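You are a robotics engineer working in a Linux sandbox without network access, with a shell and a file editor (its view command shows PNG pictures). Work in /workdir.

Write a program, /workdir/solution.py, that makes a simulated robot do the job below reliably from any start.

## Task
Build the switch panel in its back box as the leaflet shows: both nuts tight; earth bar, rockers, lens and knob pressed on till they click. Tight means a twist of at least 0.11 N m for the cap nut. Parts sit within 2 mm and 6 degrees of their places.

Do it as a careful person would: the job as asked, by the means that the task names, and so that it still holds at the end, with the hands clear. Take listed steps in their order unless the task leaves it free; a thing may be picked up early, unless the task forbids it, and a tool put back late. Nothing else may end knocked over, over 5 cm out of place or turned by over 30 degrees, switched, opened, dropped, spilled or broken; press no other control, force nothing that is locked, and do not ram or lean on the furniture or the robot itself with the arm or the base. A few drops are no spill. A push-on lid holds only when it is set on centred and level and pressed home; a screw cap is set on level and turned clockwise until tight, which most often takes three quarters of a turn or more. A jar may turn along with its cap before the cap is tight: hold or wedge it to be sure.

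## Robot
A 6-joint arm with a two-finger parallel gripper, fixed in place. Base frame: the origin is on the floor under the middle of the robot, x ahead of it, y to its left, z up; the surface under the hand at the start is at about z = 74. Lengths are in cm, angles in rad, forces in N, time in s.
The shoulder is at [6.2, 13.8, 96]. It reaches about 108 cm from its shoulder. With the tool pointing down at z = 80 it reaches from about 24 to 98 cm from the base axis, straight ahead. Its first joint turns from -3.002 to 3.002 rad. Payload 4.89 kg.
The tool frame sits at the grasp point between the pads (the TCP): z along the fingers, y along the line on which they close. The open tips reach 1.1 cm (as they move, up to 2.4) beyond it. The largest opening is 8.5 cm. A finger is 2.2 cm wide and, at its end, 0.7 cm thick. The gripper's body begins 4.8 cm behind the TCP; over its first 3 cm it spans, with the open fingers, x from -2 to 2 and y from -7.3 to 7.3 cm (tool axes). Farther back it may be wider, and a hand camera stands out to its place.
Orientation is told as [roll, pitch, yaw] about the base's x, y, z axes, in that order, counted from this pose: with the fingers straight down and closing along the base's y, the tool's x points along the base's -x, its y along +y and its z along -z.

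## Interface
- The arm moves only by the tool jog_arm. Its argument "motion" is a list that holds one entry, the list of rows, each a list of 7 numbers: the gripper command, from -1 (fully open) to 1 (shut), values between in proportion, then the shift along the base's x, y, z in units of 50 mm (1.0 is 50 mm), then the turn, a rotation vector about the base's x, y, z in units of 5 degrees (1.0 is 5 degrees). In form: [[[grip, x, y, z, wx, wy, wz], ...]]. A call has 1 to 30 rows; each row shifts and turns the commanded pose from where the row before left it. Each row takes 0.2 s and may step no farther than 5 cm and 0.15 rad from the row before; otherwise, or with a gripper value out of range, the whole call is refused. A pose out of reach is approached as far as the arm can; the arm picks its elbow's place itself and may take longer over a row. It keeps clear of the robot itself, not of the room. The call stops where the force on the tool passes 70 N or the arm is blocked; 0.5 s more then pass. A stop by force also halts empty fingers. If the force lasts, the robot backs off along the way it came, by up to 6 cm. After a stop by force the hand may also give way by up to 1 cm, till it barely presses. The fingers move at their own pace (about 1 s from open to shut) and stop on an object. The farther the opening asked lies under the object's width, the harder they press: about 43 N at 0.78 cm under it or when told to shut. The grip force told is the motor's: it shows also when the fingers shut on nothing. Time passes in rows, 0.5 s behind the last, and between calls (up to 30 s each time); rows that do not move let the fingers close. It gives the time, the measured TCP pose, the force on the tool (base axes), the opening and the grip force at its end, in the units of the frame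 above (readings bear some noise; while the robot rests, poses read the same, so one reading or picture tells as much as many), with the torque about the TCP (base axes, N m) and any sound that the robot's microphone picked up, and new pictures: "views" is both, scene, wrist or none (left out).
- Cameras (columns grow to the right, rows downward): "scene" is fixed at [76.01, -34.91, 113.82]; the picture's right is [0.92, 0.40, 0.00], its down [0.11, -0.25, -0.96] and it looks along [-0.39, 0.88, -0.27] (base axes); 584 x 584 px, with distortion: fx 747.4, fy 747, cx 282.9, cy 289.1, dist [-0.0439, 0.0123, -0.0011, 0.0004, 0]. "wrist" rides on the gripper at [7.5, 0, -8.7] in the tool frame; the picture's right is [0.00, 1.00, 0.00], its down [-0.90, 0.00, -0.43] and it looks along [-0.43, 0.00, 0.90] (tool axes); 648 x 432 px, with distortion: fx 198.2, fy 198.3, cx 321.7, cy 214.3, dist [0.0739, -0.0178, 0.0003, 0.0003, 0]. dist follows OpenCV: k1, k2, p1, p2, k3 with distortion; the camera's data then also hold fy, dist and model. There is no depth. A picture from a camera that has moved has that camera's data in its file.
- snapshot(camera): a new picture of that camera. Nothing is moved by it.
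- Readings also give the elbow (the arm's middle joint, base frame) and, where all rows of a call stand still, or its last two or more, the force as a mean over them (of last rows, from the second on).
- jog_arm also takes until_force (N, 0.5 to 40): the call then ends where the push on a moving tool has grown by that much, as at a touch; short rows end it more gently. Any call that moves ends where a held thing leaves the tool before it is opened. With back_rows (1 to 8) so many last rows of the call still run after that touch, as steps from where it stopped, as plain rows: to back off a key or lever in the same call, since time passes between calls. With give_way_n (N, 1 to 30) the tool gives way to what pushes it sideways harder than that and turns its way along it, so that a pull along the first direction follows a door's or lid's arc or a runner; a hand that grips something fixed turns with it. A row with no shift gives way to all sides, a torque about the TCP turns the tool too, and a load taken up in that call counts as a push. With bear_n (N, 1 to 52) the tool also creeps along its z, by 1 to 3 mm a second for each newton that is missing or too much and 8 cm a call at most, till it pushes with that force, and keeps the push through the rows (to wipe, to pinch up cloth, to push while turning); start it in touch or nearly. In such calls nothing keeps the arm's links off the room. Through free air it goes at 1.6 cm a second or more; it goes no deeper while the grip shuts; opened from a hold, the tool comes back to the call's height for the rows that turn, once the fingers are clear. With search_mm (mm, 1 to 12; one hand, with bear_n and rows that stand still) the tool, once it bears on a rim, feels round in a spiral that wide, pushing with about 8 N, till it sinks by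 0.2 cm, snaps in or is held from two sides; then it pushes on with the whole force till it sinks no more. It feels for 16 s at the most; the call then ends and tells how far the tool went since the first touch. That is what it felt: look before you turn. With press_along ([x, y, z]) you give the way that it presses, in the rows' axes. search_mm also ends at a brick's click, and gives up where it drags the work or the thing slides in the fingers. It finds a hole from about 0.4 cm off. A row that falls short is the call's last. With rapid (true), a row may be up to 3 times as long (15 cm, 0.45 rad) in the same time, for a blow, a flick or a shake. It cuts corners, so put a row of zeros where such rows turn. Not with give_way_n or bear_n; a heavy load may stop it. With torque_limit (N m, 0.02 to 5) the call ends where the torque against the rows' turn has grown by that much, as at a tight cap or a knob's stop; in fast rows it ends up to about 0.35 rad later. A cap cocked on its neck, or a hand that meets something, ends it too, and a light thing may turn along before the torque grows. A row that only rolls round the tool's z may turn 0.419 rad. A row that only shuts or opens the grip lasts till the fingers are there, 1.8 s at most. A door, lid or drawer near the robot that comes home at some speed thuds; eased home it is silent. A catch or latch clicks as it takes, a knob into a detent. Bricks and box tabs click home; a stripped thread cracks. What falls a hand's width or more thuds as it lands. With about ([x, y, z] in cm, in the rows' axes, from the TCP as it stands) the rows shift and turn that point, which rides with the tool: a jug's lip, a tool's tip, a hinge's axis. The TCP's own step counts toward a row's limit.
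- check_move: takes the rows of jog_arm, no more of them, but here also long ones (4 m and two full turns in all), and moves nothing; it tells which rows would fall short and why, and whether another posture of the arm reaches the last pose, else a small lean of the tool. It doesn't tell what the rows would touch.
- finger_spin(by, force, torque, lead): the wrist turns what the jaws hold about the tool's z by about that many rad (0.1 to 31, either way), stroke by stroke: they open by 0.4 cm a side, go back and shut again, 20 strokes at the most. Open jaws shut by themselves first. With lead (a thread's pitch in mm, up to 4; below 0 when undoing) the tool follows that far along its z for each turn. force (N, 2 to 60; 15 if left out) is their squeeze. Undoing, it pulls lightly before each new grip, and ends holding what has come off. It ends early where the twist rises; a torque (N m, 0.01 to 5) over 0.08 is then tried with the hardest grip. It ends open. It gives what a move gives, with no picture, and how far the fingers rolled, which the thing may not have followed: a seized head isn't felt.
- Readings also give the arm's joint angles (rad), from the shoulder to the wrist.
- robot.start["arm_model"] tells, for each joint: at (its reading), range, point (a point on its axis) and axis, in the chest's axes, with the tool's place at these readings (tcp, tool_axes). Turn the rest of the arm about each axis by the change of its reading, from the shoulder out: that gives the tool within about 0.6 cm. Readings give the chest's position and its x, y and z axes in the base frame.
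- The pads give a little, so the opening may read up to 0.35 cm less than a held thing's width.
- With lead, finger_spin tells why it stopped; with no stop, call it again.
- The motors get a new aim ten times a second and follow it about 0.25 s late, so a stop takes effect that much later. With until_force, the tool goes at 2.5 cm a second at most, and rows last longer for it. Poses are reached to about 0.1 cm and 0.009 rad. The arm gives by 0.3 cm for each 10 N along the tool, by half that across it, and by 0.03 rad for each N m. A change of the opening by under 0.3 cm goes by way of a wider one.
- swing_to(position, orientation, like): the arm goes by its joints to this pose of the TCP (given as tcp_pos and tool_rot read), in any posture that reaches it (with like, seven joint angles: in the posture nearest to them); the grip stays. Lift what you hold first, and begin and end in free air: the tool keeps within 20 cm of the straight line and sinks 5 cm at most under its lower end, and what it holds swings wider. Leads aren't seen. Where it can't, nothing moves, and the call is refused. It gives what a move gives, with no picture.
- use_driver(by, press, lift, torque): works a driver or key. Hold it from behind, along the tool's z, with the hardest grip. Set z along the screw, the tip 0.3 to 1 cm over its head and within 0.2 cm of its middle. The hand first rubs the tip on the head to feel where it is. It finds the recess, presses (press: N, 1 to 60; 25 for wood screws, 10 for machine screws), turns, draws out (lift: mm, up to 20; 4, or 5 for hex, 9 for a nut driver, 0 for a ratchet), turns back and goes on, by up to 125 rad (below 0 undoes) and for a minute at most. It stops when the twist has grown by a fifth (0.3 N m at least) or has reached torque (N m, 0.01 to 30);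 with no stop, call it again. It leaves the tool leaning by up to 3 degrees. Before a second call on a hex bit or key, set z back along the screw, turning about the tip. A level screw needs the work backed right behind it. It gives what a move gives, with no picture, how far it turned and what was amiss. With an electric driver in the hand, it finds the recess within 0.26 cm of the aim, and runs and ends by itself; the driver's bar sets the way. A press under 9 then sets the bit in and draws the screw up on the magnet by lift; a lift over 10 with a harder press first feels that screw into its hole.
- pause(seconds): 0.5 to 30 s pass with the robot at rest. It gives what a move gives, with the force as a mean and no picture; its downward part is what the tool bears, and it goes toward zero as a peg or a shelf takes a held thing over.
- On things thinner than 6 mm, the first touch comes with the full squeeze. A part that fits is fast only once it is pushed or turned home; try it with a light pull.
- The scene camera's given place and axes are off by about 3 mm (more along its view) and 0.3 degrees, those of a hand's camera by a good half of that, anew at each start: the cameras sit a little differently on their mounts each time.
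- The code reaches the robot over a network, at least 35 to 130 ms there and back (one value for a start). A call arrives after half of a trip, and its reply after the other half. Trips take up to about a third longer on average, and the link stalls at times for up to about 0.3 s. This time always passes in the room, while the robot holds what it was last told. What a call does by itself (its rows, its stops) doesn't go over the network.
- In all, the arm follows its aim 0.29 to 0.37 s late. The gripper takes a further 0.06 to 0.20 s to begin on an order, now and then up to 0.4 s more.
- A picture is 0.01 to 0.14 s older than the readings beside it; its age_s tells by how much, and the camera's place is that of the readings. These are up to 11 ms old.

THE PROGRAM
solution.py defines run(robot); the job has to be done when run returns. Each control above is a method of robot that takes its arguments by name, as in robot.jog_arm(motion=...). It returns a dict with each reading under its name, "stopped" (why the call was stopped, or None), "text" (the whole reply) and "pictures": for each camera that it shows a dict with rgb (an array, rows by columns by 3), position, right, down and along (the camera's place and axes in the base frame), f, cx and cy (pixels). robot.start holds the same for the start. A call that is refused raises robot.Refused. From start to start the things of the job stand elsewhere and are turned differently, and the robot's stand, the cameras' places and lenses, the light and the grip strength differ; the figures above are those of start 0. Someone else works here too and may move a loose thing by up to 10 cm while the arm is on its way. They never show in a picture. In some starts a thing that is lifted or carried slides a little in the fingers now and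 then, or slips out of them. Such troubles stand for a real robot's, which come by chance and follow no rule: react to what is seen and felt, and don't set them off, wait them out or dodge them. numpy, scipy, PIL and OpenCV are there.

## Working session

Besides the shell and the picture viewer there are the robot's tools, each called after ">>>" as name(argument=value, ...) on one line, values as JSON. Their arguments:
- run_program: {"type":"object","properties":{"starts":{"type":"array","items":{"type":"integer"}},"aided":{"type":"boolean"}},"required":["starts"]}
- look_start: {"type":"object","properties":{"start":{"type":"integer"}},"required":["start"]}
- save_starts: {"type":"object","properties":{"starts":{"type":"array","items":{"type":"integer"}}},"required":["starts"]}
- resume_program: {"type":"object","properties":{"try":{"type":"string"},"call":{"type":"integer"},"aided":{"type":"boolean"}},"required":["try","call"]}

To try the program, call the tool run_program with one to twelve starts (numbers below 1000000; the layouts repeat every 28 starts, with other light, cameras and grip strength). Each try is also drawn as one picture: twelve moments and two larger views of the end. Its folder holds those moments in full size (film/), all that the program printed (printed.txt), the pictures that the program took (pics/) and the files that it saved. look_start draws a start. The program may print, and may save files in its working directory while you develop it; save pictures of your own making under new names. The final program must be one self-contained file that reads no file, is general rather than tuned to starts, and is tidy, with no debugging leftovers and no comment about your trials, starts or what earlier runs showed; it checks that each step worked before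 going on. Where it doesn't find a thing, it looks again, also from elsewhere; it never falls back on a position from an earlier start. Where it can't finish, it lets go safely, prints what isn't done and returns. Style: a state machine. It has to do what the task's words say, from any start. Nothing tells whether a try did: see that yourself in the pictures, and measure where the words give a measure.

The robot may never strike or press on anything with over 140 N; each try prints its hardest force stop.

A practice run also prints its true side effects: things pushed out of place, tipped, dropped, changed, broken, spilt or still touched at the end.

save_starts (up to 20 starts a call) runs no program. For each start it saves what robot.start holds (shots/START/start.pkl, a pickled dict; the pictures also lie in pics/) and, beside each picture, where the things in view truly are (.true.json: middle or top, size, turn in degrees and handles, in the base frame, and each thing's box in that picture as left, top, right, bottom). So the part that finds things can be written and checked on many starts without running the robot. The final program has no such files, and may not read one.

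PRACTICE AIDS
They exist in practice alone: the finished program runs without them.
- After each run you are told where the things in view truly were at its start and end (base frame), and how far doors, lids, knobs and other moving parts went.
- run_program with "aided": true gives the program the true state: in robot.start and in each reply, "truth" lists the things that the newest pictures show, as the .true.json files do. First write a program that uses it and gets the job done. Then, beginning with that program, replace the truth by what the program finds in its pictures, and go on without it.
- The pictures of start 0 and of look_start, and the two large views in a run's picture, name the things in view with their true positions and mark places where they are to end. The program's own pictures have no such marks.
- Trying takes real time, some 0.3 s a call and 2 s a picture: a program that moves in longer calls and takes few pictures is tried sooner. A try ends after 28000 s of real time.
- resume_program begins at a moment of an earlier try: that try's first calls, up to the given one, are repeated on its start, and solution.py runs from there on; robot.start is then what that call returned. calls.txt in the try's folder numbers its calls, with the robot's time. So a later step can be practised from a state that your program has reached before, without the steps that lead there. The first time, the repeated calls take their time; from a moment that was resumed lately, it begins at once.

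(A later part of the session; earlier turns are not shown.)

>>> run_program(starts=[58,59,70,79,80,81,82,83,84,85,86,88], aided=true)

```text
start 58: the program ran to its end; ended at 1948 s after 684 calls; force stops 0; side effects: none; picture: runs/019_start58/film.png
truly, at the start (base frame, cm): module grid middle [39.5, 47.2, 74.4], turned 143.0 degrees; lamp module middle [23.2, 64.9, 76.1], turned 121.0 degrees; switch module middle [24.2, 57.2, 75.7], turned 2.0 degrees; switch module middle [26.1, 49.9, 75.7], turned 51.0 degrees; switch module middle [37.2, 71.9, 75.7], turned 84.0 degrees; dimmer module middle [31.3, 60.2, 76.2], turned -40.0 degrees; outlet module middle [25.5, 75.7, 75.7], turned -71.0 degrees; cover plate middle [53.9, 65.2, 74.4], turned -46.0 degrees; earth bar middle [68.0, 35.6, 74.7], turned 20.0 degrees; cap nut middle [58.7, 40.7, 74.8], turned 121.0 degrees; cap nut middle [62.6, 45.3, 74.8], turned 26.0 degrees; rocker middle [69.8, 44.2, 74.7], turned -46.0 degrees; rocker middle [52.4, 39.0, 74.7], turned -147.0 degrees; rocker middle [52.1, 31.8, 74.7], turned -168.0 degrees; lamp lens middle [77.2, 40.5, 74.6], turned -49.0 degrees; dimmer knob middle [76.6, 46.1, 74.7], turned -84.0 degrees
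truly, at the end (base frame, cm): module grid middle [46.3, 57.7, 78.4], turned 135.0 degrees; lamp module middle [41.7, 62.3, 78.8], turned 135.0 degrees; switch module middle [45.4, 58.6, 78.4], turned 135.0 degrees; switch module middle [47.2, 56.8, 78.4], turned -45.0 degrees; switch module middle [43.5, 60.5, 78.4], turned 135.0 degrees; dimmer module middle [49.0, 55.0, 78.9], turned 135.0 degrees; outlet module middle [50.8, 53.1, 78.4], turned 135.0 degrees; cover plate middle [46.4, 57.7, 79.2], turned -45.0 degrees; cap nut middle [53.1, 50.9, 80.4], turned -51.0 degrees; cap nut middle [39.5, 64.5, 80.4], turned 107.0 degrees; rocker middle [43.5, 60.5, 80.4], turned 135.0 degrees; rocker middle [45.4, 58.6, 80.4], turned -45.0 degrees; rocker middle [47.2, 56.8, 80.4], turned 135.0 degrees; lamp lens middle [41.7, 62.3, 80.8], turned -100.0 degrees; dimmer knob middle [49.0, 55.0, 80.9], turned -173.0 degrees; back box middle [46.3, 57.7, 77.4], turned -45.0 degrees
 [682] choose -> WITHDRAW
  [684] withdraw -> DONE
The panel is built.
                                                                                                                                                                                                                                                                                                                                                                                                                                                                                                                                                                                                                                                                                                                                                                                                                                                                                                                                                                                                                                                                                                                                                                                                                                                                                                                                                                                      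                                                                                                                                                                                                                                                                                                                                                                                                                                                                                                                                                                                                                                                                                                                                                                                                                                                                                                                                                                                                                                                                                                          
calls 684 real 3297 cpu 202

start 59: the program ran to its end; ended at 1899 s after 678 calls; force stops 0; side effects: none; picture: runs/019_start59/film.png
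truly, at the start (base frame, cm): module grid middle [14.4, 62.0, 74.4], turned -57.0 degrees; lamp module middle [29.6, 81.7, 76.1], turned -27.0 degrees; switch module middle [20.1, 73.1, 75.7], turned 147.0 degrees; switch module middle [11.7, 91.5, 75.7], turned -125.0 degrees; switch module middle [20.2, 81.8, 75.7], turned 107.0 degrees; dimmer module middle [6.0, 78.1, 76.2], turned -20.0 degrees; outlet module middle [10.7, 82.9, 75.7], turned -165.0 degrees; cover plate middle [42.5, 68.7, 74.4], turned -41.0 degrees; earth bar middle [52.4, 53.5, 74.7], turned 17.0 degrees; cap nut middle [28.3, 61.2, 74.8], turned 32.0 degrees; cap nut middle [61.9, 43.7, 74.8], turned 6.0 degrees; rocker middle [45.7, 32.3, 74.7], turned 24.0 degrees; rocker middle [53.9, 45.5, 74.7], turned -147.0 degrees; rocker middle [33.1, 51.2, 74.7], turned 161.0 degrees; lamp lens middle [49.1, 40.7, 74.6], turned -165.0 degrees; dimmer knob middle [55.9, 31.4, 74.7], turned 174.0 degrees
truly, at the end (base frame, cm): module grid middle [35.7, 61.2, 78.4], turned -45.0 degrees; lamp module middle [31.1, 65.8, 78.8], turned 135.0 degrees; switch module middle [34.8, 62.1, 78.4], turned 135.0 degrees; switch module middle [36.6, 60.3, 78.4], turned -45.0 degrees; switch module middle [32.9, 64.0, 78.4], turned 135.0 degrees; dimmer module middle [38.5, 58.4, 78.9], turned 135.0 degrees; outlet module middle [40.3, 56.6, 78.4], turned -45.0 degrees; cover plate middle [35.7, 61.3, 79.2], turned -45.0 degrees; cap nut middle [42.5, 54.4, 80.4], turned -14.0 degrees; cap nut middle [28.9, 68.0, 80.4], turned 95.0 degrees; rocker middle [34.8, 62.1, 80.4], turned 135.0 degrees; rocker middle [32.9, 64.0, 80.4], turned -45.0 degrees; rocker middle [36.6, 60.3, 80.4], turned -45.0 degrees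; lamp lens middle [31.1, 65.8, 80.8], turned -57.0 degrees; dimmer knob middle [38.5, 58.4, 80.9], turned -66.0 degrees; back box middle [35.7, 61.2, 77.4], turned -45.0 degrees
 [676] choose -> WITHDRAW
  [678] withdraw -> DONE
The panel is built.
                                                                                                                                                                                                                                                                                                                                                                                                                                                                                                                                                                                                                                                                                                                                                                                                                                                                                                                                                                                                                                                                                                                                                                                                                                                                                                                                                                                                                                                                                                                                                                                                                                                                                                                                                                                                                                                                                                                                                                                                                                                                                                                                                                                                                                      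                                                                                                                                                                                                                                                          
calls 678 real 3179 cpu 189

start 70: the program ran to its end; ended at 551 s after 152 calls; force stops 0; side effects: none; picture: runs/019_start70/film.png
truly, at the start (base frame, cm): module grid middle [42.6, 51.6, 74.4], turned -41.0 degrees; lamp module middle [34.4, 48.5, 76.1], turned -128.0 degrees; switch module middle [27.7, 70.0, 75.7], turned 64.0 degrees; switch module middle [25.5, 88.1, 75.7], turned 37.0 degrees; switch module middle [21.4, 75.3, 75.7], turned -32.0 degrees; dimmer module middle [38.4, 84.2, 76.2], turned 137.0 degrees; outlet module middle [23.8, 82.0, 75.7], turned -172.0 degrees; cover plate middle [51.4, 71.7, 74.4], turned 141.0 degrees; earth bar middle [66.6, 56.3, 74.7], turned 2.0 degrees; cap nut middle [27.0, 61.3, 74.8], turned 1.0 degrees; cap nut middle [67.1, 40.2, 74.8], turned 79.0 degrees; rocker middle [61.8, 50.7, 74.7], turned -80.0 degrees; rocker middle [73.3, 51.8, 74.7], turned -55.0 degrees; rocker middle [43.4, 40.2, 74.7], turned -179.0 degrees; lamp lens middle [51.3, 36.5, 74.6], turned -4.0 degrees; dimmer knob middle [61.2, 38.1, 74.7], turned -76.0 degrees
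truly, at the end (base frame, cm): module grid middle [42.6, 51.6, 74.4], turned -41.0 degrees; lamp module middle [34.4, 48.5, 76.1], turned -128.0 degrees; switch module middle [27.7, 70.0, 75.7], turned 64.0 degrees; switch module middle [25.5, 88.1, 75.7], turned 37.0 degrees; switch module middle [21.4, 75.3, 75.7], turned -32.0 degrees; dimmer module middle [38.4, 84.2, 76.2], turned 137.0 degrees; outlet module middle [23.8, 82.0, 75.7], turned -172.0 degrees; cover plate middle [51.4, 71.7, 74.4], turned 141.0 degrees; earth bar middle [47.3, 64.3, 76.0], turned 129.0 degrees; cap nut middle [27.0, 61.3, 74.8], turned 1.0 degrees; cap nut middle [67.1, 40.2, 74.8], turned 79.0 degrees; rocker middle [55.2, 45.3, 74.7], turned -78.0 degrees; rocker middle [73.3, 51.8, 74.7], turned -55.0 degrees; rocker middle [43.4, 40.2, 74.7], turned -179.0 degrees; lamp lens middle [51.3, 36.5, 74.6], turned -4.0 degrees; dimmer knob middle [61.2, 38.1, 74.7], turned -76.0 degrees
er, lamp, cover, cap nut, cap nut, rocker, rocker, rocker, knob, lens.
                                                                                                                                                                                                                                                                                                                                                                                                                                                                                                                                                                                                                                                                                                                                                                                                                                                                                                                                                                                                                                                                                                                                                                                                                                                                                                                                                                                          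                                                                                                                                                                                                                                                                                                                                                                                                                                                                                                                                                                                                                                                                                                                                                                                                                                                                                                                                                                                                                                                                                                      
calls 152 real 1464 cpu 325

start 79: the program ran to its end; ended at 3316 s after 766 calls; force stops 0; side effects: sp box tipped; picture: runs/019_start79/film.png
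truly, at the start (base frame, cm): module grid middle [34.7, 62.0, 74.4], turned -36.0 degrees; lamp module middle [46.9, 87.0, 76.1], turned 82.0 degrees; switch module middle [43.5, 65.1, 75.7], turned 43.0 degrees; switch module middle [41.5, 79.0, 75.7], turned -65.0 degrees; switch module middle [25.8, 76.1, 75.7], turned 180.0 degrees; dimmer module middle [16.1, 79.3, 76.2], turned -19.0 degrees; outlet module middle [35.2, 74.1, 75.7], turned -45.0 degrees; cover plate middle [58.7, 74.6, 74.4], turned -46.0 degrees; earth bar middle [75.5, 55.8, 74.7], turned -47.0 degrees; cap nut middle [54.0, 52.8, 74.8], turned 72.0 degrees; rocker middle [60.5, 33.9, 74.7], turned -13.0 degrees; rocker middle [66.0, 47.9, 74.7], turned -55.0 degrees; rocker middle [84.5, 47.5, 74.7], turned 164.0 degrees; lamp lens middle [66.5, 54.4, 74.6], turned 101.0 degrees; dimmer knob middle [63.4, 28.9, 74.7], turned -47.0 degrees; door middle [-26.3, 54.6, 99.9], turned to 0.0 degrees (shut 0.0, open 100.0)
truly, at the end (base frame, cm): module grid middle [54.9, 66.1, 77.3], turned -46.0 degrees; lamp module middle [51.0, 71.4, 77.2], turned 133.0 degrees; switch module middle [52.5, 69.2, 77.2], turned -47.0 degrees; cover plate middle [61.3, 67.1, 78.6], turned -135.0 degrees; cap nut middle [46.7, 71.5, 81.0], turned 81.0 degrees; rocker middle [60.5, 33.9, 74.7], turned -13.0 degrees; rocker middle [66.0, 47.9, 74.7], turned -55.0 degrees; rocker middle [84.5, 47.5, 74.7], turned 164.0 degrees; lamp lens middle [66.5, 54.4, 74.6], turned 101.0 degrees; dimmer knob middle [63.4, 28.9, 74.7], turned -47.0 degrees; back box middle [54.0, 65.3, 77.3], turned -46.0 degrees; leaflet middle [72.9, 83.2, 87.3], turned -45.0 degrees
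truly, parts that move: door turns from 0 (shut) to 100 (open) degrees: 0 at the start, 0 to 0 on the way, 0 at the end; door lever turns from 0 (shut) to 40 (open) degrees: -0 at the start, -0 to -0 on the way, -0 at the end
DONE
Not fitted: cap nut, cap nut, rocker, rocker, rocker, knob, lens.
                                                                                                                                                                                                                                                                                                                                                                                                                                                                                                                                                                                                                                                                                                                                                                                                                                                                                                                                                                                                                                                                                                                                                                                                                                                                                                                                                                                                                                                                                                                                                                                                                                                                                                                                                                                                                                                                                                                                                                                                                                                                                                                                                                                       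                                                                                                                                                                                                                                                                                                         
calls 766 real 4570 cpu 208

start 80: the program ran to its end; ended at 1773 s after 609 calls; force stops 0; side effects: none; picture: runs/019_start80/film.png
truly, at the start (base frame, cm): module grid middle [34.1, 56.2, 74.4], turned -49.0 degrees; lamp module middle [34.9, 43.9, 76.1], turned -95.0 degrees; switch module middle [22.7, 69.7, 75.7], turned 136.0 degrees; switch module middle [21.6, 58.0, 75.7], turned 47.0 degrees; switch module middle [38.4, 76.9, 75.7], turned 159.0 degrees; dimmer module middle [27.3, 87.9, 76.2], turned -129.0 degrees; outlet module middle [11.1, 75.5, 75.7], turned 98.0 degrees; cover plate middle [51.1, 67.3, 74.4], turned -40.0 degrees; earth bar middle [58.1, 41.1, 74.7], turned 64.0 degrees; cap nut middle [47.7, 44.2, 74.8], turned -65.0 degrees; cap nut middle [42.6, 43.5, 74.8], turned -58.0 degrees; rocker middle [65.0, 45.2, 74.7], turned -40.0 degrees; rocker middle [63.0, 53.1, 74.7], turned 75.0 degrees; rocker middle [77.3, 45.4, 74.7], turned 83.0 degrees; lamp lens middle [75.2, 58.1, 74.6], turned -139.0 degrees; dimmer knob middle [52.5, 44.5, 74.7], turned -42.0 degrees
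truly, at the end (base frame, cm): module grid middle [42.8, 61.2, 78.4], turned -45.0 degrees; lamp module middle [38.2, 65.8, 78.8], turned -45.0 degrees; switch module middle [43.7, 60.2, 78.4], turned 135.0 degrees; switch module middle [41.9, 62.1, 78.4], turned 135.0 degrees; switch module middle [40.1, 63.9, 78.4], turned -45.0 degrees; dimmer module middle [45.5, 58.4, 78.9], turned -45.0 degrees; outlet module middle [47.3, 56.6, 78.4], turned -45.0 degrees; cover plate middle [42.8, 61.2, 79.2], turned 135.0 degrees; cap nut middle [49.6, 54.4, 80.4], turned -139.0 degrees; cap nut middle [36.1, 68.0, 80.4], turned 34.0 degrees; rocker middle [40.1, 63.9, 80.4], turned 135.0 degrees; rocker middle [41.9, 62.1, 80.4], turned 135.0 degrees; rocker middle [43.7, 60.2, 80.4], turned 135.0 degrees; lamp lens middle [38.2, 65.8, 80.8], turned -34.0 degrees; dimmer knob middle [45.5, 58.4, 80.9], turned -137.0 degrees; back box middle [42.8, 61.2, 77.4], turned -45.0 degrees
 [607] choose -> WITHDRAW
  [609] withdraw -> DONE
The panel is built.
                                                                                                                                                                                                                                                                                                                                                                                                                                                                                                                                                                                                                                                                                                                                                                                                                                                                                                                                                                                                                                                                                                                                                                                                                                                                                                                                                                                       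                                                                                                                                                                                                                                                                                                                                                                                                                                                                                                                                                                                                                                                                                                                                                                                                                                                                                                                                                                                                                                                                                                         
calls 609 real 2992 cpu 169

start 81: the program ran to its end; ended at 1688 s after 608 calls; force stops 0; side effects: none; picture: runs/019_start81/film.png
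truly, at the start (base frame, cm): module grid middle [38.9, 53.3, 74.4], turned 162.0 degrees; lamp module middle [31.6, 71.6, 76.1], turned 116.0 degrees; switch module middle [23.7, 73.6, 75.7], turned 77.0 degrees; switch module middle [28.2, 66.1, 75.7], turned -127.0 degrees; switch module middle [20.3, 78.4, 75.7], turned 131.0 degrees; dimmer module middle [19.6, 67.8, 76.2], turned 122.0 degrees; outlet module middle [39.0, 91.0, 75.7], turned -104.0 degrees; cover plate middle [56.1, 69.7, 74.4], turned -51.0 degrees; earth bar middle [70.5, 48.6, 74.7], turned -165.0 degrees; cap nut middle [79.6, 48.9, 74.8], turned -55.0 degrees; cap nut middle [57.6, 37.6, 74.8], turned 118.0 degrees; rocker middle [79.3, 39.8, 74.7], turned -15.0 degrees; rocker middle [48.9, 41.5, 74.7], turned -130.0 degrees; rocker middle [60.6, 29.6, 74.7], turned -65.0 degrees; lamp lens middle [67.1, 34.0, 74.6], turned 159.0 degrees; dimmer knob middle [64.7, 51.4, 74.7], turned 55.0 degrees
truly, at the end (base frame, cm): module grid middle [49.9, 61.2, 78.4], turned 135.0 degrees; lamp module middle [45.3, 65.8, 78.8], turned -45.0 degrees; switch module middle [50.8, 60.3, 78.4], turned -45.0 degrees; switch module middle [49.0, 62.2, 78.4], turned -45.0 degrees; switch module middle [47.1, 64.0, 78.4], turned 135.0 degrees; dimmer module middle [52.6, 58.5, 78.9], turned -45.0 degrees; outlet module middle [54.5, 56.6, 78.4], turned 135.0 degrees; cover plate middle [49.9, 61.2, 79.2], turned 135.0 degrees; cap nut middle [56.7, 54.4, 80.4], turned -131.0 degrees; cap nut middle [43.1, 68.0, 80.4], turned -170.0 degrees; rocker middle [49.0, 62.2, 80.4], turned 135.0 degrees; rocker middle [50.8, 60.3, 80.4], turned 135.0 degrees; rocker middle [47.1, 64.0, 80.4], turned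 135.0 degrees; lamp lens middle [45.3, 65.8, 80.8], turned 82.0 degrees; dimmer knob middle [52.6, 58.5, 80.9], turned -20.0 degrees; back box middle [49.9, 61.2, 77.4], turned -45.0 degrees
 [606] choose -> WITHDRAW
  [608] withdraw -> DONE
The panel is built.
                                                                                                                                                                                                                                                                                                                                                                                                                                                                                                                                                                                                                                                                                                                                                                                                                                                                                                                                                                                                                                                                                                                                                                                                                                                                                                                                                                                                                                                                                                                                                                                                                                                                                                                                                                                                                                                                                                                                                                                                                                                                                                                                                                                                                         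                                                                                                                                                                                                                                                                       
calls 608 real 2986 cpu 171

start 82: the program ran to its end; ended at 1829 s after 661 calls; force stops 0; side effects: none; picture: runs/019_start82/film.png
truly, at the start (base frame, cm): module grid middle [59.7, -4.1, 74.4], turned 97.0 degrees; lamp module middle [80.2, 10.4, 76.1], turned -85.0 degrees; switch module middle [72.9, 23.8, 75.7], turned 93.0 degrees; switch module middle [80.1, 27.5, 75.7], turned 8.0 degrees; switch module middle [59.5, 17.8, 75.7], turned -62.0 degrees; dimmer module middle [75.5, 16.9, 76.2], turned 43.0 degrees; outlet module middle [85.7, 18.5, 75.7], turned 114.0 degrees; cover plate middle [84.2, -6.6, 74.4], turned -91.0 degrees; earth bar middle [61.2, -28.3, 74.7], turned 136.0 degrees; cap nut middle [68.1, -30.2, 74.8], turned -99.0 degrees; cap nut middle [62.2, -42.1, 74.8], turned 151.0 degrees; rocker middle [67.8, -35.2, 74.7], turned -168.0 degrees; rocker middle [72.1, -25.6, 74.7], turned -129.0 degrees; rocker middle [67.3, -40.5, 74.7], turned -19.0 degrees; lamp lens middle [67.6, -1.3, 74.6], turned 131.0 degrees; dimmer knob middle [82.9, -20.9, 74.7], turned 46.0 degrees
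truly, at the end (base frame, cm): module grid middle [73.5, -7.0, 78.4], turned 90.0 degrees; lamp module middle [73.6, -0.5, 78.8], turned -90.0 degrees; switch module middle [73.5, -3.1, 78.4], turned -90.0 degrees; switch module middle [73.5, -5.7, 78.4], turned -90.0 degrees; switch module middle [73.5, -8.3, 78.4], turned -90.0 degrees; dimmer module middle [73.4, -10.9, 78.9], turned -90.0 degrees; outlet module middle [73.5, -13.5, 78.4], turned 90.0 degrees; cover plate middle [73.5, -7.0, 79.2], turned -90.0 degrees; cap nut middle [73.5, -16.6, 80.4], turned 131.0 degrees; cap nut middle [73.6, 2.6, 80.4], turned 82.0 degrees; rocker middle [73.5, -8.3, 80.4], turned 90.0 degrees; rocker middle [73.5, -3.1, 80.4], turned -90.0 degrees; rocker middle [73.5, -5.7, 80.4], turned -90.0 degrees; lamp lens middle [73.6, -0.5, 80.8], turned 41.0 degrees; dimmer knob middle [73.4, -10.9, 80.9], turned -13.0 degrees; back box middle [73.5, -7.0, 77.4], turned -90.0 degrees
 [659] choose -> WITHDRAW
  [661] withdraw -> DONE
The panel is built.
                                                                                                                                                                                                                                                                                                                                                                                                                                                                                                                                                                                                                                                                                                                                                                                                                                                                                                                                                                                                                                                                                                                                                                                                                                                                                                                                                                                          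                                                                                                                                                                                                                                                                                                                                                                                                                                                                                                                                                                                                                                                                                                                                                                                                                                                                                                                                                                                                                                                                                                      
calls 661 real 3139 cpu 198

start 83: the program ran to its end; ended at 1124 s after 390 calls; force stops 0; side effects: none; picture: runs/019_start83/film.png
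truly, at the start (base frame, cm): module grid middle [44.3, 60.5, 74.4], turned -45.0 degrees; lamp module middle [33.1, 85.8, 76.1], turned -112.0 degrees; switch module middle [30.0, 76.7, 75.7], turned -159.0 degrees; switch module middle [17.7, 86.9, 75.7], turned -27.0 degrees; switch module middle [22.9, 80.5, 75.7], turned 136.0 degrees; dimmer module middle [27.4, 69.4, 76.2], turned -83.0 degrees; outlet module middle [42.9, 85.1, 75.7], turned 53.0 degrees; cover plate middle [58.6, 72.6, 74.4], turned -45.0 degrees; earth bar middle [67.8, 37.4, 74.7], turned 73.0 degrees; cap nut middle [35.4, 58.3, 74.8], turned 88.0 degrees; cap nut middle [70.9, 62.9, 74.8], turned -147.0 degrees; rocker middle [62.7, 56.5, 74.7], turned 128.0 degrees; rocker middle [60.0, 41.7, 74.7], turned -150.0 degrees; rocker middle [72.0, 49.2, 74.7], turned 90.0 degrees; lamp lens middle [59.5, 53.0, 74.6], turned -114.0 degrees; dimmer knob middle [75.9, 59.2, 74.7], turned -46.0 degrees
truly, at the end (base frame, cm): module grid middle [49.9, 68.1, 78.4], turned -45.0 degrees; lamp module middle [33.1, 85.8, 76.1], turned -112.0 degrees; switch module middle [49.0, 69.0, 78.4], turned -45.0 degrees; switch module middle [50.8, 67.2, 78.4], turned -44.0 degrees; switch module middle [47.1, 70.8, 78.4], turned 135.0 degrees; dimmer module middle [27.4, 69.4, 76.2], turned -83.0 degrees; outlet module middle [43.6, 91.2, 75.2], turned -24.0 degrees; cover plate middle [58.6, 72.6, 74.4], turned -45.0 degrees; cap nut middle [35.4, 58.3, 74.8], turned 88.0 degrees; cap nut middle [70.9, 62.9, 74.8], turned -147.0 degrees; rocker middle [62.7, 56.5, 74.7], turned 128.0 degrees; rocker middle [59.9, 41.7, 74.7], turned -152.0 degrees; rocker middle [72.0, 49.2, 74.7], turned 90.0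 degrees; lamp lens middle [59.5, 53.0, 74.6], turned -114.0 degrees; dimmer knob middle [75.9, 59.2, 74.7], turned -46.0 degrees; back box middle [49.9, 68.2, 77.4], turned -45.0 degrees
er, lamp, cover, cap nut, cap nut, rocker, rocker, rocker, knob, lens.
                                                                                                                                                                                                                                                                                                                                                                                                                                                                                                                                                                                                                                                                                                                                                                                                                                                                                                                                                                                                                                                                                                                                                                                                                                                                                                                                                                                                                                                                                                                                                                                                                                                                                                                                                                                                                                                                                                                                                                                                                                                                                                                                                                                                                             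                                                                                                                                                                                                                                                                   
calls 390 real 2192 cpu 333

start 84: the program ran to its end; ended at 1440 s after 472 calls; force stops 0; side effects: sp switch2 on the floor; picture: runs/019_start84/film.png
truly, at the start (base frame, cm): module grid middle [31.2, 56.4, 74.4], turned -48.0 degrees; lamp module middle [21.1, 73.5, 76.1], turned 133.0 degrees; switch module middle [14.1, 67.8, 75.7], turned -123.0 degrees; switch module middle [16.5, 79.2, 75.7], turned -48.0 degrees; switch module middle [26.0, 51.3, 75.7], turned 67.0 degrees; dimmer module middle [30.4, 96.9, 76.2], turned -171.0 degrees; outlet module middle [25.4, 80.5, 75.7], turned -34.0 degrees; cover plate middle [45.8, 72.8, 74.4], turned -42.0 degrees; earth bar middle [66.7, 46.8, 74.7], turned -99.0 degrees; cap nut middle [59.4, 41.1, 74.8], turned 54.0 degrees; cap nut middle [49.1, 51.7, 74.8], turned 91.0 degrees; rocker middle [41.7, 38.5, 74.7], turned 76.0 degrees; rocker middle [55.9, 46.6, 74.7], turned -49.0 degrees; rocker middle [43.8, 45.2, 74.7], turned -1.0 degrees; lamp lens middle [54.6, 56.1, 74.6], turned 163.0 degrees; dimmer knob middle [64.3, 53.3, 74.7], turned 70.0 degrees
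truly, at the end (base frame, cm): module grid middle [39.3, 64.7, 78.4], turned -45.0 degrees; lamp module middle [21.1, 73.5, 76.1], turned 133.0 degrees; switch module middle [38.4, 65.6, 78.4], turned -45.0 degrees; switch module middle [36.5, 67.4, 78.4], turned -45.0 degrees; dimmer module middle [30.4, 96.9, 76.2], turned -171.0 degrees; outlet module middle [25.4, 80.5, 75.7], turned -34.0 degrees; cover plate middle [45.8, 72.8, 74.4], turned -42.0 degrees; cap nut middle [59.4, 41.1, 74.8], turned 54.0 degrees; cap nut middle [49.1, 51.7, 74.8], turned 91.0 degrees; rocker middle [41.7, 38.5, 74.7], turned 76.0 degrees; rocker middle [55.9, 46.6, 74.7], turned -49.0 degrees; rocker middle [43.8, 45.2, 74.7], turned -1.0 degrees; lamp lens middle [54.6, 56.1, 74.6], turned 163.0 degrees; dimmer knob middle [64.3, 53.3, 74.7], turned 70.0 degrees; back box middle [39.3, 64.7, 77.4], turned -45.0 degrees; leaflet middle [57.3, 82.8, 87.3], turned -45.0 degrees
er, lamp, cover, cap nut, cap nut, rocker, rocker, rocker, knob, lens.
                                                                                                                                                                                                                                                                                                                                                                                                                                                                                                                                                                                                                                                                                                                                                                                                                                                                                                                                                                                                                                                                                                                                                                                                                                                                                                                                                                                                  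                                                                                                                                                                                                                                                                                                                                                                                                                                                                                                                                                                                                                                                                                                                                                                                                                                                                                                                                                                                                                                                                                              
calls 472 real 2787 cpu 622

start 85: the program ran to its end; ended at 1142 s after 399 calls; force stops 0; side effects: sp lamp on the floor; picture: runs/019_start85/film.png
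truly, at the start (base frame, cm): module grid middle [28.1, 50.2, 74.4], turned -63.0 degrees; lamp module middle [8.0, 64.8, 76.1], turned 73.0 degrees; switch module middle [26.9, 86.6, 75.7], turned -93.0 degrees; switch module middle [10.0, 79.3, 75.7], turned 141.0 degrees; switch module middle [5.2, 72.3, 75.7], turned -96.0 degrees; dimmer module middle [18.9, 75.4, 76.2], turned -44.0 degrees; outlet module middle [19.4, 67.8, 75.7], turned -38.0 degrees; cover plate middle [37.7, 72.5, 74.4], turned -38.0 degrees; earth bar middle [53.7, 42.8, 74.7], turned -112.0 degrees; cap nut middle [41.7, 33.4, 74.8], turned 122.0 degrees; cap nut middle [57.1, 37.2, 74.8], turned 107.0 degrees; rocker middle [45.4, 36.8, 74.7], turned 60.0 degrees; rocker middle [52.2, 51.0, 74.7], turned 65.0 degrees; rocker middle [47.5, 48.3, 74.7], turned -77.0 degrees; lamp lens middle [60.4, 50.3, 74.6], turned 75.0 degrees; dimmer knob middle [48.3, 58.7, 74.7], turned -119.0 degrees
truly, at the end (base frame, cm): module grid middle [35.7, 61.2, 78.4], turned -45.0 degrees; switch module middle [36.7, 60.2, 78.4], turned -45.0 degrees; switch module middle [32.9, 63.9, 78.4], turned 135.0 degrees; switch module middle [34.8, 62.1, 78.4], turned -45.0 degrees; dimmer module middle [38.5, 58.4, 78.9], turned 135.0 degrees; outlet module middle [40.3, 56.6, 78.4], turned -45.0 degrees; cover plate middle [25.9, 54.4, 74.4], turned 141.0 degrees; cap nut middle [41.7, 33.4, 74.8], turned 122.0 degrees; cap nut middle [57.1, 37.2, 74.8], turned 107.0 degrees; rocker middle [45.4, 36.8, 74.7], turned 60.0 degrees; rocker middle [50.9, 51.0, 74.7], turned 85.0 degrees; rocker middle [47.5, 48.3, 74.7], turned -77.0 degrees; lamp lens middle [60.4, 50.3, 74.6], turned 75.0 degrees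; dimmer knob middle [48.3, 58.7, 74.7], turned -119.0 degrees; back box middle [35.7, 61.2, 77.4], turned -45.0 degrees; leaflet middle [54.0, 78.7, 87.3], turned -45.0 degrees
ed: lamp, cover, cap nut, cap nut, rocker, rocker, rocker, knob, lens.
                                                                                                                                                                                                                                                                                                                                                                                                                                                                                                                                                                                                                                                                                                                                                                                                                                                                                                                                                                                                                                                                                                                                                                                                                                                                                                                                                                                                                                                                                                                                                                                                                                                                                                                                                                                                                                                                                                                                                                                                                                                                                                                                                                                                                                       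                                                                                                                                                                                                                                                         
calls 399 real 2226 cpu 338

start 86: the program ran to its end; ended at 973 s after 359 calls; force stops 0; side effects: sp switch1 on the floor; picture: runs/019_start86/film.png
truly, at the start (base frame, cm): module grid middle [39.5, 47.2, 74.4], turned 143.0 degrees; lamp module middle [23.2, 64.9, 76.1], turned 121.0 degrees; switch module middle [24.2, 57.2, 75.7], turned 2.0 degrees; switch module middle [26.1, 49.9, 75.7], turned 51.0 degrees; switch module middle [37.2, 71.9, 75.7], turned 84.0 degrees; dimmer module middle [31.3, 60.2, 76.2], turned -40.0 degrees; outlet module middle [25.5, 75.7, 75.7], turned -71.0 degrees; cover plate middle [53.9, 65.2, 74.4], turned -46.0 degrees; earth bar middle [68.0, 35.6, 74.7], turned 20.0 degrees; cap nut middle [58.7, 40.7, 74.8], turned 121.0 degrees; cap nut middle [62.6, 45.2, 74.8], turned 26.0 degrees; rocker middle [69.8, 44.2, 74.7], turned -46.0 degrees; rocker middle [52.4, 39.0, 74.7], turned -148.0 degrees; rocker middle [52.1, 31.8, 74.7], turned -168.0 degrees; lamp lens middle [77.2, 40.5, 74.6], turned -49.0 degrees; dimmer knob middle [76.6, 46.1, 74.7], turned -84.0 degrees
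truly, at the end (base frame, cm): module grid middle [46.3, 57.6, 78.4], turned 135.0 degrees; lamp module middle [23.2, 64.9, 76.1], turned 121.0 degrees; switch module middle [45.5, 58.5, 78.4], turned 135.0 degrees; switch module middle [43.6, 60.4, 78.4], turned 135.0 degrees; dimmer module middle [31.3, 60.2, 76.2], turned -40.0 degrees; outlet module middle [25.5, 75.7, 75.7], turned -71.0 degrees; cover plate middle [53.9, 65.2, 74.4], turned -46.0 degrees; cap nut middle [58.7, 40.7, 74.8], turned 121.0 degrees; cap nut middle [62.6, 45.2, 74.8], turned 26.0 degrees; rocker middle [69.8, 44.2, 74.7], turned -46.0 degrees; rocker middle [52.4, 39.0, 74.7], turned -148.0 degrees; rocker middle [52.1, 31.8, 74.7], turned -168.0 degrees; lamp lens middle [77.2, 40.5, 74.6], turned -49.0 degrees; dimmer knob middle [76.6, 46.1, 74.7], turned -84.0 degrees; back box middle [46.3, 57.7, 77.4], turned -45.0 degrees
er, lamp, cover, cap nut, cap nut, rocker, rocker, rocker, knob, lens.
                                                                                                                                                                                                                                                                                                                                                                                                                                                                                                                                                                                                                                                                                                                                                                                                                                                                                                                                                                                                                                                                                                                                                                                                                                                                                                                                                                                                                                                      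                                                                                                                                                                                                                                                                                                                                                                                                                                                                                                                                                                                                                                                                                                                                                                                                                                                                                                                                                                                                                                          
calls 359 real 1874 cpu 238

start 88: the program ran to its end; ended at 1333 s after 462 calls; force stops 0; side effects: sp nut1 on the floor; picture: runs/019_start88/film.png
truly, at the start (base frame, cm): module grid middle [33.8, 48.3, 74.4], turned -49.0 degrees; lamp module middle [26.0, 86.5, 76.1], turned -83.0 degrees; switch module middle [35.0, 77.2, 75.7], turned -84.0 degrees; switch module middle [21.2, 57.3, 75.7], turned -144.0 degrees; switch module middle [14.1, 67.1, 75.7], turned 27.0 degrees; dimmer module middle [12.8, 78.8, 76.2], turned 2.0 degrees; outlet module middle [5.3, 75.3, 75.7], turned 63.0 degrees; cover plate middle [45.5, 65.7, 74.4], turned -47.0 degrees; earth bar middle [56.6, 51.5, 74.7], turned 145.0 degrees; cap nut middle [49.2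, 47.5, 74.8], turned -57.0 degrees; cap nut middle [36.2, 35.7, 74.8], turned -170.0 degrees; rocker middle [21.7, 49.9, 74.7], turned 76.0 degrees; rocker middle [60.0, 38.4, 74.7], turned -162.0 degrees; rocker middle [70.1, 43.1, 74.7], turned 81.0 degrees; lamp lens middle [47.9, 52.4, 74.6], turned 124.0 degrees; dimmer knob middle [67.4, 60.5, 74.7], turned -129.0 degrees
truly, at the end (base frame, cm): module grid middle [35.6, 61.2, 78.4], turned -45.0 degrees; lamp module middle [31.0, 65.8, 78.8], turned -45.0 degrees; switch module middle [34.7, 62.1, 78.4], turned -45.0 degrees; switch module middle [36.5, 60.2, 78.4], turned -45.0 degrees; switch module middle [32.8, 64.0, 78.4], turned 135.0 degrees; dimmer module middle [38.3, 58.4, 78.9], turned -45.0 degrees; outlet module middle [40.2, 56.6, 78.4], turned 135.0 degrees; cover plate middle [35.6, 61.2, 79.2], turned -45.0 degrees; cap nut middle [28.9, 68.0, 80.4], turned 3.0 degrees; rocker middle [21.7, 49.9, 74.7], turned 76.0 degrees; rocker middle [60.0, 38.4, 74.7], turned -162.0 degrees; rocker middle [70.1, 43.1, 74.7], turned 81.0 degrees; lamp lens middle [47.9, 52.4, 74.6], turned 124.0 degrees; dimmer knob middle [67.3, 60.5, 74.7], turned -129.0 degrees; back box middle [35.7, 61.2, 77.4], turned -45.0 degrees; leaflet middle [53.0, 80.2, 87.3], turned -44.0 degrees
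ve_up -> DONE
Not fitted: cap nut, rocker, rocker, rocker, knob, lens.
                                                                                                                                                                                                                                                                                                                                                                                                                                                                                                                                                                                                                                                                                                                                                                                                                                                                                                                                                                                                                                                                                                                                                                                                                                                                                                                                                                                                                                                                                                                                                                                                                                                                                                                                                                                                                                                                                                                                                                                                                                                                                                                                                                                                                                                                                                                                                                                                                         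                                                                       
calls 462 real 2450 cpu 226
```

```bash
cd /workdir; cut -c1-200 tmp/s2.out | sed "s/ false .*'grid[^]]*\]'\]//" | awk 'length>24' | cut -c1-170; cat > tmp/drops.py <<'EOF'
import sys,re
for r in sys.argv[1:]:
    out=''
    for l in open('runs/%s/printed.txt'%r):
        l=l.strip()
        if l.startswith('DROP'): out+='\n  '+l
        elif 'left the tool' in l: out+='\n  SLIP'+l.split()[0]
        elif l.startswith('LOST'): out+=' '+re.sub(r'\s+',' ',l[8:].split('from')[0])
        elif l.startswith('examined'):
            m=re.match(r'examined (\S+) (\S+) moved (\S+) \| true tilt (\S+) at .* d (\S+)',l)
            out+=(' E%s/%s(%s%s)'%(m[1],m[4],m[2],'' if float(m[5])<1.5 else ' d'+m[5])) if m else ' E?'
        elif ' RIGHT ' in l: out+=' R'
        elif ' MOVE ' in l and out and out[-1]!='|': out+=' M'
        elif ' fit ' in l and out and out[-1]!='|': out+=' fit'
        elif l.startswith('seat') and out and out[-1]!='|': out+=' |'
        elif 'no room' in l: out+=' NOROOM'
        elif 'blocked' in l: out+=' BLOCKED'+l.split()[0]
        elif re.match(r'\[\d+\] \w+ -> ',l):
            a,b=l.split()[1],l.split()[3]
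            if (a,b) not in (('search','CHOOSE'),('carry','SEARCH'),('survey','CHOOSE'),('locate','SURVEY'),('choose','WITHDRAW'),('withdraw','DONE'),('examine','SEARCH')): out+=' %s>%s%s'%(a[:4],b[:4].lower(),l.split()[0])
    print(r,'\n'.join(x[:int(__import__('os').environ.get('W',330))] for x in out.split('\n')))
EOF
python3 tmp/drops.py 019_start{58,59,80,81,82}
```

```text
011_start32:  false ['grid 0.30 [  3. -10.]', 'grid 0.29 [ 13. -11.]', 'lens 0.26 [42.  4.]', 'knob 0.28 [-45.  11.]'] 64s
011_start34:  false ['grid 0.29 [ -5. -12.]', 'grid 0.28 [  5. -11.]', 'knob 0.35 [28. -9.]'] 60s
011_start46:  false ['grid 0.27 [  3. -10.]', 'rocker 0.31 [52. -7.]', 'knob 0.29 [ 15. -16.]'] 220s
011_start51:  false ['grid 0.28 [-16. -16.]', 'grid 0.26 [ -6. -14.]', 'rocker 0.28 [53. -7.]', 'lens 0.29 [42.  4.]'] 276s
012_start29:  false ['grid 0.29 [ -3. -11.]', 'grid 0.28 [  7. -15.]', 'lens 0.26 [42.  4.]'] 388s
012_start35:  false ['grid 0.32 [ -6. -12.]', 'grid 0.29 [  5. -11.]', 'lens 0.26 [42.  4.]'] 337s
012_start37: outl 0.42;  false ['grid 0.29 [-4. -9.]', 'earth bar 0.28 [44. -5.]', 'lens 0.26 [42.  4.]'] 111s
012_start38:  false ['grid 0.31 [ -7. -12.]', 'grid 0.31 [  3. -12.]', 'earth bar 0.26 [53.  4.]', 'lens 0.29 [42.  4.]'] 105s
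012_start39:  false ['grid 0.31 [  0. -12.]', 'grid 0.30 [ 11. -13.]', 'knob 0.32 [29.  7.]'] 217s
012_start40:  false ['grid 0.29 [ 12. -11.]', 'grid 0.28 [  2. -12.]', 'lens 0.30 [42.  4.]'] 216s
012_start41: outl 0.37; cap  0.43;  170s
012_start44:  false ['grid 0.30 [ 15. -13.]', 'grid 0.29 [  4. -12.]', 'lamp 0.47 [-14.  -8.]', 'knob 0.26 [17.  8.]'] 165s
012_start49: grid 0.33 !!(7.4,0);  134s
012_start52: lamp 0.43;  false ['grid 0.30 [-8. -9.]', 'grid 0.29 [  2. -10.]', 'lens 0.28 [42.  4.]', 'knob 0.27 [ 12. -12.]'] 157s
012_start55:  false ['grid 0.30 [ 7. -9.]', 'grid 0.30 [-4. -9.]', 'earth bar 0.26 [53.  4.]', 'lens 0.26 [42.  4.]'] 164s
018_start35:  false ['grid 0.32 [ -6. -12.]', 'grid 0.29 [  5. -11.]', 'lens 0.30 [42.  4.]'] 126s
018_start44:  false ['grid 0.29 [ 15. -13.]', 'grid 0.29 [  4. -12.]', 'lamp 0.49 [-14.  -8.]', 'lens 0.26 [42.  4.]'] 120s
018_start55:  false ['grid 0.30 [ 7. -9.]', 'knob 0.26 [19. 11.]'] 180s
018_start58: lamp 0.38; dimm 0.46 unsure;  false ['grid 0.26 [ -3. -13.]', 'rocker 0.30 [52. -7.]'] 223s
018_start59:  false ['grid 0.28 [-21. -13.]', 'lens 0.25 [42.  4.]'] 189s
018_start61:  false ['grid 0.32 [ -6. -10.]', 'grid 0.30 [  5. -10.]', 'earth bar 0.26 [53.  4.]'] 193s
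018_start64:  false ['grid 0.30 [ 4. -9.]', 'grid 0.28 [ 14. -12.]', 'knob 0.34 [14. 13.]'] 124s
018_start70:  false ['grid 0.31 [  1. -12.]', 'grid 0.29 [ 12. -11.]', 'lens 0.32 [42.  4.]'] 147s
018_start71:  false ['grid 0.29 [ -4. -15.]', 'grid 0.28 [  6. -16.]', 'rocker 0.30 [52. -7.]', 'knob 0.39 [12. -9.]'] 139s
018_start76: swit 0.34 !!(0.9,50);  false ['grid 0.29 [ -4. -12.]', 'grid 0.29 [  6. -12.]', 'switch 0.34 [-14.  -7.]', 'rocker 0.26 [53. -7.]'] 107s
018_start78:  false ['grid 0.28 [-13. -11.]', 'grid 0.28 [ -2. -11.]', 'lens 0.30 [42.  4.]', 'knob 0.27 [-22. -16.]'] 70s
019_start58 
  DROP switch [-10.4 -16.7 6.7]  E180/180(0.36) R E83/83(0.43) R E0/0(0.56) fit | appr>choo[219] fit
  DROP dimmer [-16.2 -8.7 7.1]  E90/83(0.38) M R E0/0(0.50) fit |
  DROP lamp [-19. -12. 5.8]  E90/83(0.35) R E0/0(0.56) fit | carr>park[387] fit |
  DROP cap nut [21.9 -0.7 6.5]  E90/87(0.21) R E0/0(0.38) fit |
  DROP lens [34.3 11.7 6.2]  E180/180(0.39) R E90/90(0.37) R E0/0(0.40) fit |
019_start59 
  DROP earth bar [15.2 4.8 6.5]  E90/180(0.38) M R gras>choo[66] E180/180(0.48) R E90/90(0.52) M R E0/0(0.57) fit |
  SLIP[220] [-31.3 6.1 4.5]  park>sear[221] E69/69(0.47) R E0/0(0.59) fit |
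  DROP dimmer [-36.7 -9.3 6.9]  E0/0(0.58) fit |
  DROP lamp [-22.2 10.5 6.4]  E90/90(0.52) R E0/0(0.61) fit |
  DROP cap nut [-6.1 -5.7 6.5]  E90/90(0.38) R E0/0(0.42) fit carr>park[528] fit |
  DROP lens [22.8 -7.1 6.4]  E0/0(0.43) fit |
019_start80 
  DROP earth bar [24.3 -1. 6.2]  E90/90(0.40) R E0/0(0.54) fit |
  DROP grid [-3. -9.8 5. ]  fit |
  DROP cap nut [ 14.4 -10.6 6.4]  E90/87(0.23) fit | R E0/0(0.33) fit
  DROP cap nut [17.7 -2.8 5.5]  E90/87(0.25) R E0/0(0.44) fit |
  DROP knob [24.6 -8.1 5.8]  E90/86(0.41) R E0/0(0.45) fit | appr>surv[557] M fit |
019_start81  appr>choo[103] fit
  DROP switch [-29.1 -7.8 5.8]  E83/83(0.54) R E0/0(0.69) fit |
  DROP lamp [-23.1 -3.8 6.3]  E90/83(0.46) R E0/0(0.66) fit inse>park[287] E0/0(0.70) fit |
  DROP cap nut [29.8 14.7 6. ]  E90/90(0.35) R E0/0(0.40) fit |
  DROP rocker [ 14.1 -16.9 6.1]  E0/0(0.75) fit |
  DROP lens [30.3 -8.3 5.6]  E90/90(0.43) R E0/0(0.51) fit |
019_start82  appr>choo[25] E0/0(0.59) fit
  DROP earth bar [ 26.4 -17. 5.5]  E90/90(0.49) R E0/0(0.63) fit |
  SLIP[175] [-13. -7.6 6. ]  E0/0(0.55) fit inse>park[204] E0/0(0.57) fit |
  DROP dimmer [-26.5 3.1 5.9]  E69/69(0.44) R E0/0(0.56) fit |
  DROP cap nut [21.7 -6.5 5.6]  E90/87(0.33) R E0/0(0.44) fit |
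  DROP rocker [17.4 0.3 6. ]  E0/0(0.77) M fit |
  DROP rocker [25. -4. 5.8]  E90/90(0.56) fit | R E0/0(0.75) fit |
```

```bash
cd /workdir; python3 tmp/drops.py 019_start{70,79,83,84,85,86,88}
```

```text
019_start70 
  DROP earth bar [20.2 8.4 4.9]  E0/0(0.62) fit
  SLIP[54] [ 0. -0.1 5.2]  sear>surv[64] E0/0(0.12 d51.5) E90/0(0.19 d51.9) NOROOM choo>surv[96] E0/0(0.11 d50.7) E0/0(0.16 d51.8) NOROOM choo>surv[129] E0/0(0.12 d52.4) NOROOM choo>surv[151] give>done[152]
019_start79  gras>choo[88] E0/0(0.00 d9.4) E0/0(0.52) fit |
  DROP outlet [-22.9 -5.8 6.3]  E69/69(0.38) M R E0/0(0.55) fit |
  DROP cap nut [ 8.8 -6.1 5.7]  E90/90(0.15) E90/90(0.12) E90/90(0.12) R appr>sear[385] E90/90(0.12) M R appr>sear[416] E0/90(0.10) fit [-9.5 -0.1 7.2]  tigh>sear[487] E? E? E90/87(0.18 d30.6) M appr>sear[525] E90/87(0.16) M R appr>choo[555] R E0/0(0.21) fit inse>park[596] E0/0(0.27) fit inse>park[626] E0/0(0.33) fit inse>park[6
019_start83  appr>choo[25] E0/0(0.49) fit
  DROP earth bar [ 31.7 -13.5 6.1]  E90/90(0.45) R E0/0(0.47) fit |
  DROP switch [-30.5 -9.3 6. ]  E83/83(0.40) R E0/0(0.46) fit | inse>park[241] E0/0(0.50) fit |
  DROP outlet [-20.1 2.2 6.4]  E86/90(0.47) NOROOM choo>surv[309] E86/90(0.53) NOROOM choo>surv[329] E86/90(0.50) NOROOM choo>surv[349] E86/90(0.47) NOROOM choo>surv[369] E86/90(0.49) NOROOM choo>surv[389] give>done[390]
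019_start84 
  DROP switch [ 0.1 -15.3 6.8]  E0/0(0.09 d20.1) E69/0(0.07 d19.4) E69/0(0.06 d19.1) E69/0(0.08 d20.6) E69/0(0.10 d19.6) R appr>sear[148] E69/0(0.05 d19.2) E0/0(0.11 d19.8) fit gras>choo[177] E0/0(0.09 d20.8) fit appr>sear[187] E0/0(0.07 d19.8) fit gras>choo[209] E0/0(0.08 d20.8) fit | appr>sear[238] E83/0(0.08 d22.5) E0/0(0.06 
019_start85 
  DROP earth bar [25.2 2.3 6.4]  E180/90(0.03 d6.7) E180/90(0.51) R E0/0(0.63) fit |
  DROP dimmer [-24.9 -3.1 6.4]  E90/83(0.50) M M R E0/0(0.63) fit |
  DROP lamp [-23.5 -14. 6.4]  sear>surv[313] E90/83(0.08 d57.5) sear>surv[343] E90/83(0.06 d58.0) sear>surv[373] choo>surv[386] choo>surv[398] give>done[399]
019_start86 
  DROP switch [ -9.4 -17. 6.1]  E83/0(0.10 d23.4) E83/0(0.10 d22.4) E83/0(0.09 d22.4) E83/0(0.06 d23.7) E69/0(0.06 d23.8) E83/0(0.11 d22.4) R gras>choo[181] E83/0(0.09 d23.1) R gras>choo[198] E83/0(0.10 d23.2) R gras>choo[217] E83/0(0.10 d23.2) M appr>sear[227] E83/0(0.10 d22.5) M gras>choo[247] E83/0(0.04 d23.1) E83/0(0.06 d24.
019_start88 
  DROP dimmer [-29.6 -6.5 6.2]  E69/69(0.53) R E0/0(0.66) fit |
  DROP cap nut [ 18.6 -19.6 5.7]  sear>surv[294] choo>surv[306] E90/0(0.13 d39.0) E90/0(0.03 d39.3) E90/0(0.11 d39.3) M gras>choo[356] E90/0(0.04 d39.1) E90/0(0.04 d39.1) E90/0(0.03 d39.2) E90/0(0.04 d39.2) E90/0(0.03 d39.2) E90/0(0.03 d39.1) E90/0(0.05 d39.1) NOROOM choo>surv[427] E90/0(0.04 d64.6) NOROOM choo>surv[448] choo>su
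```

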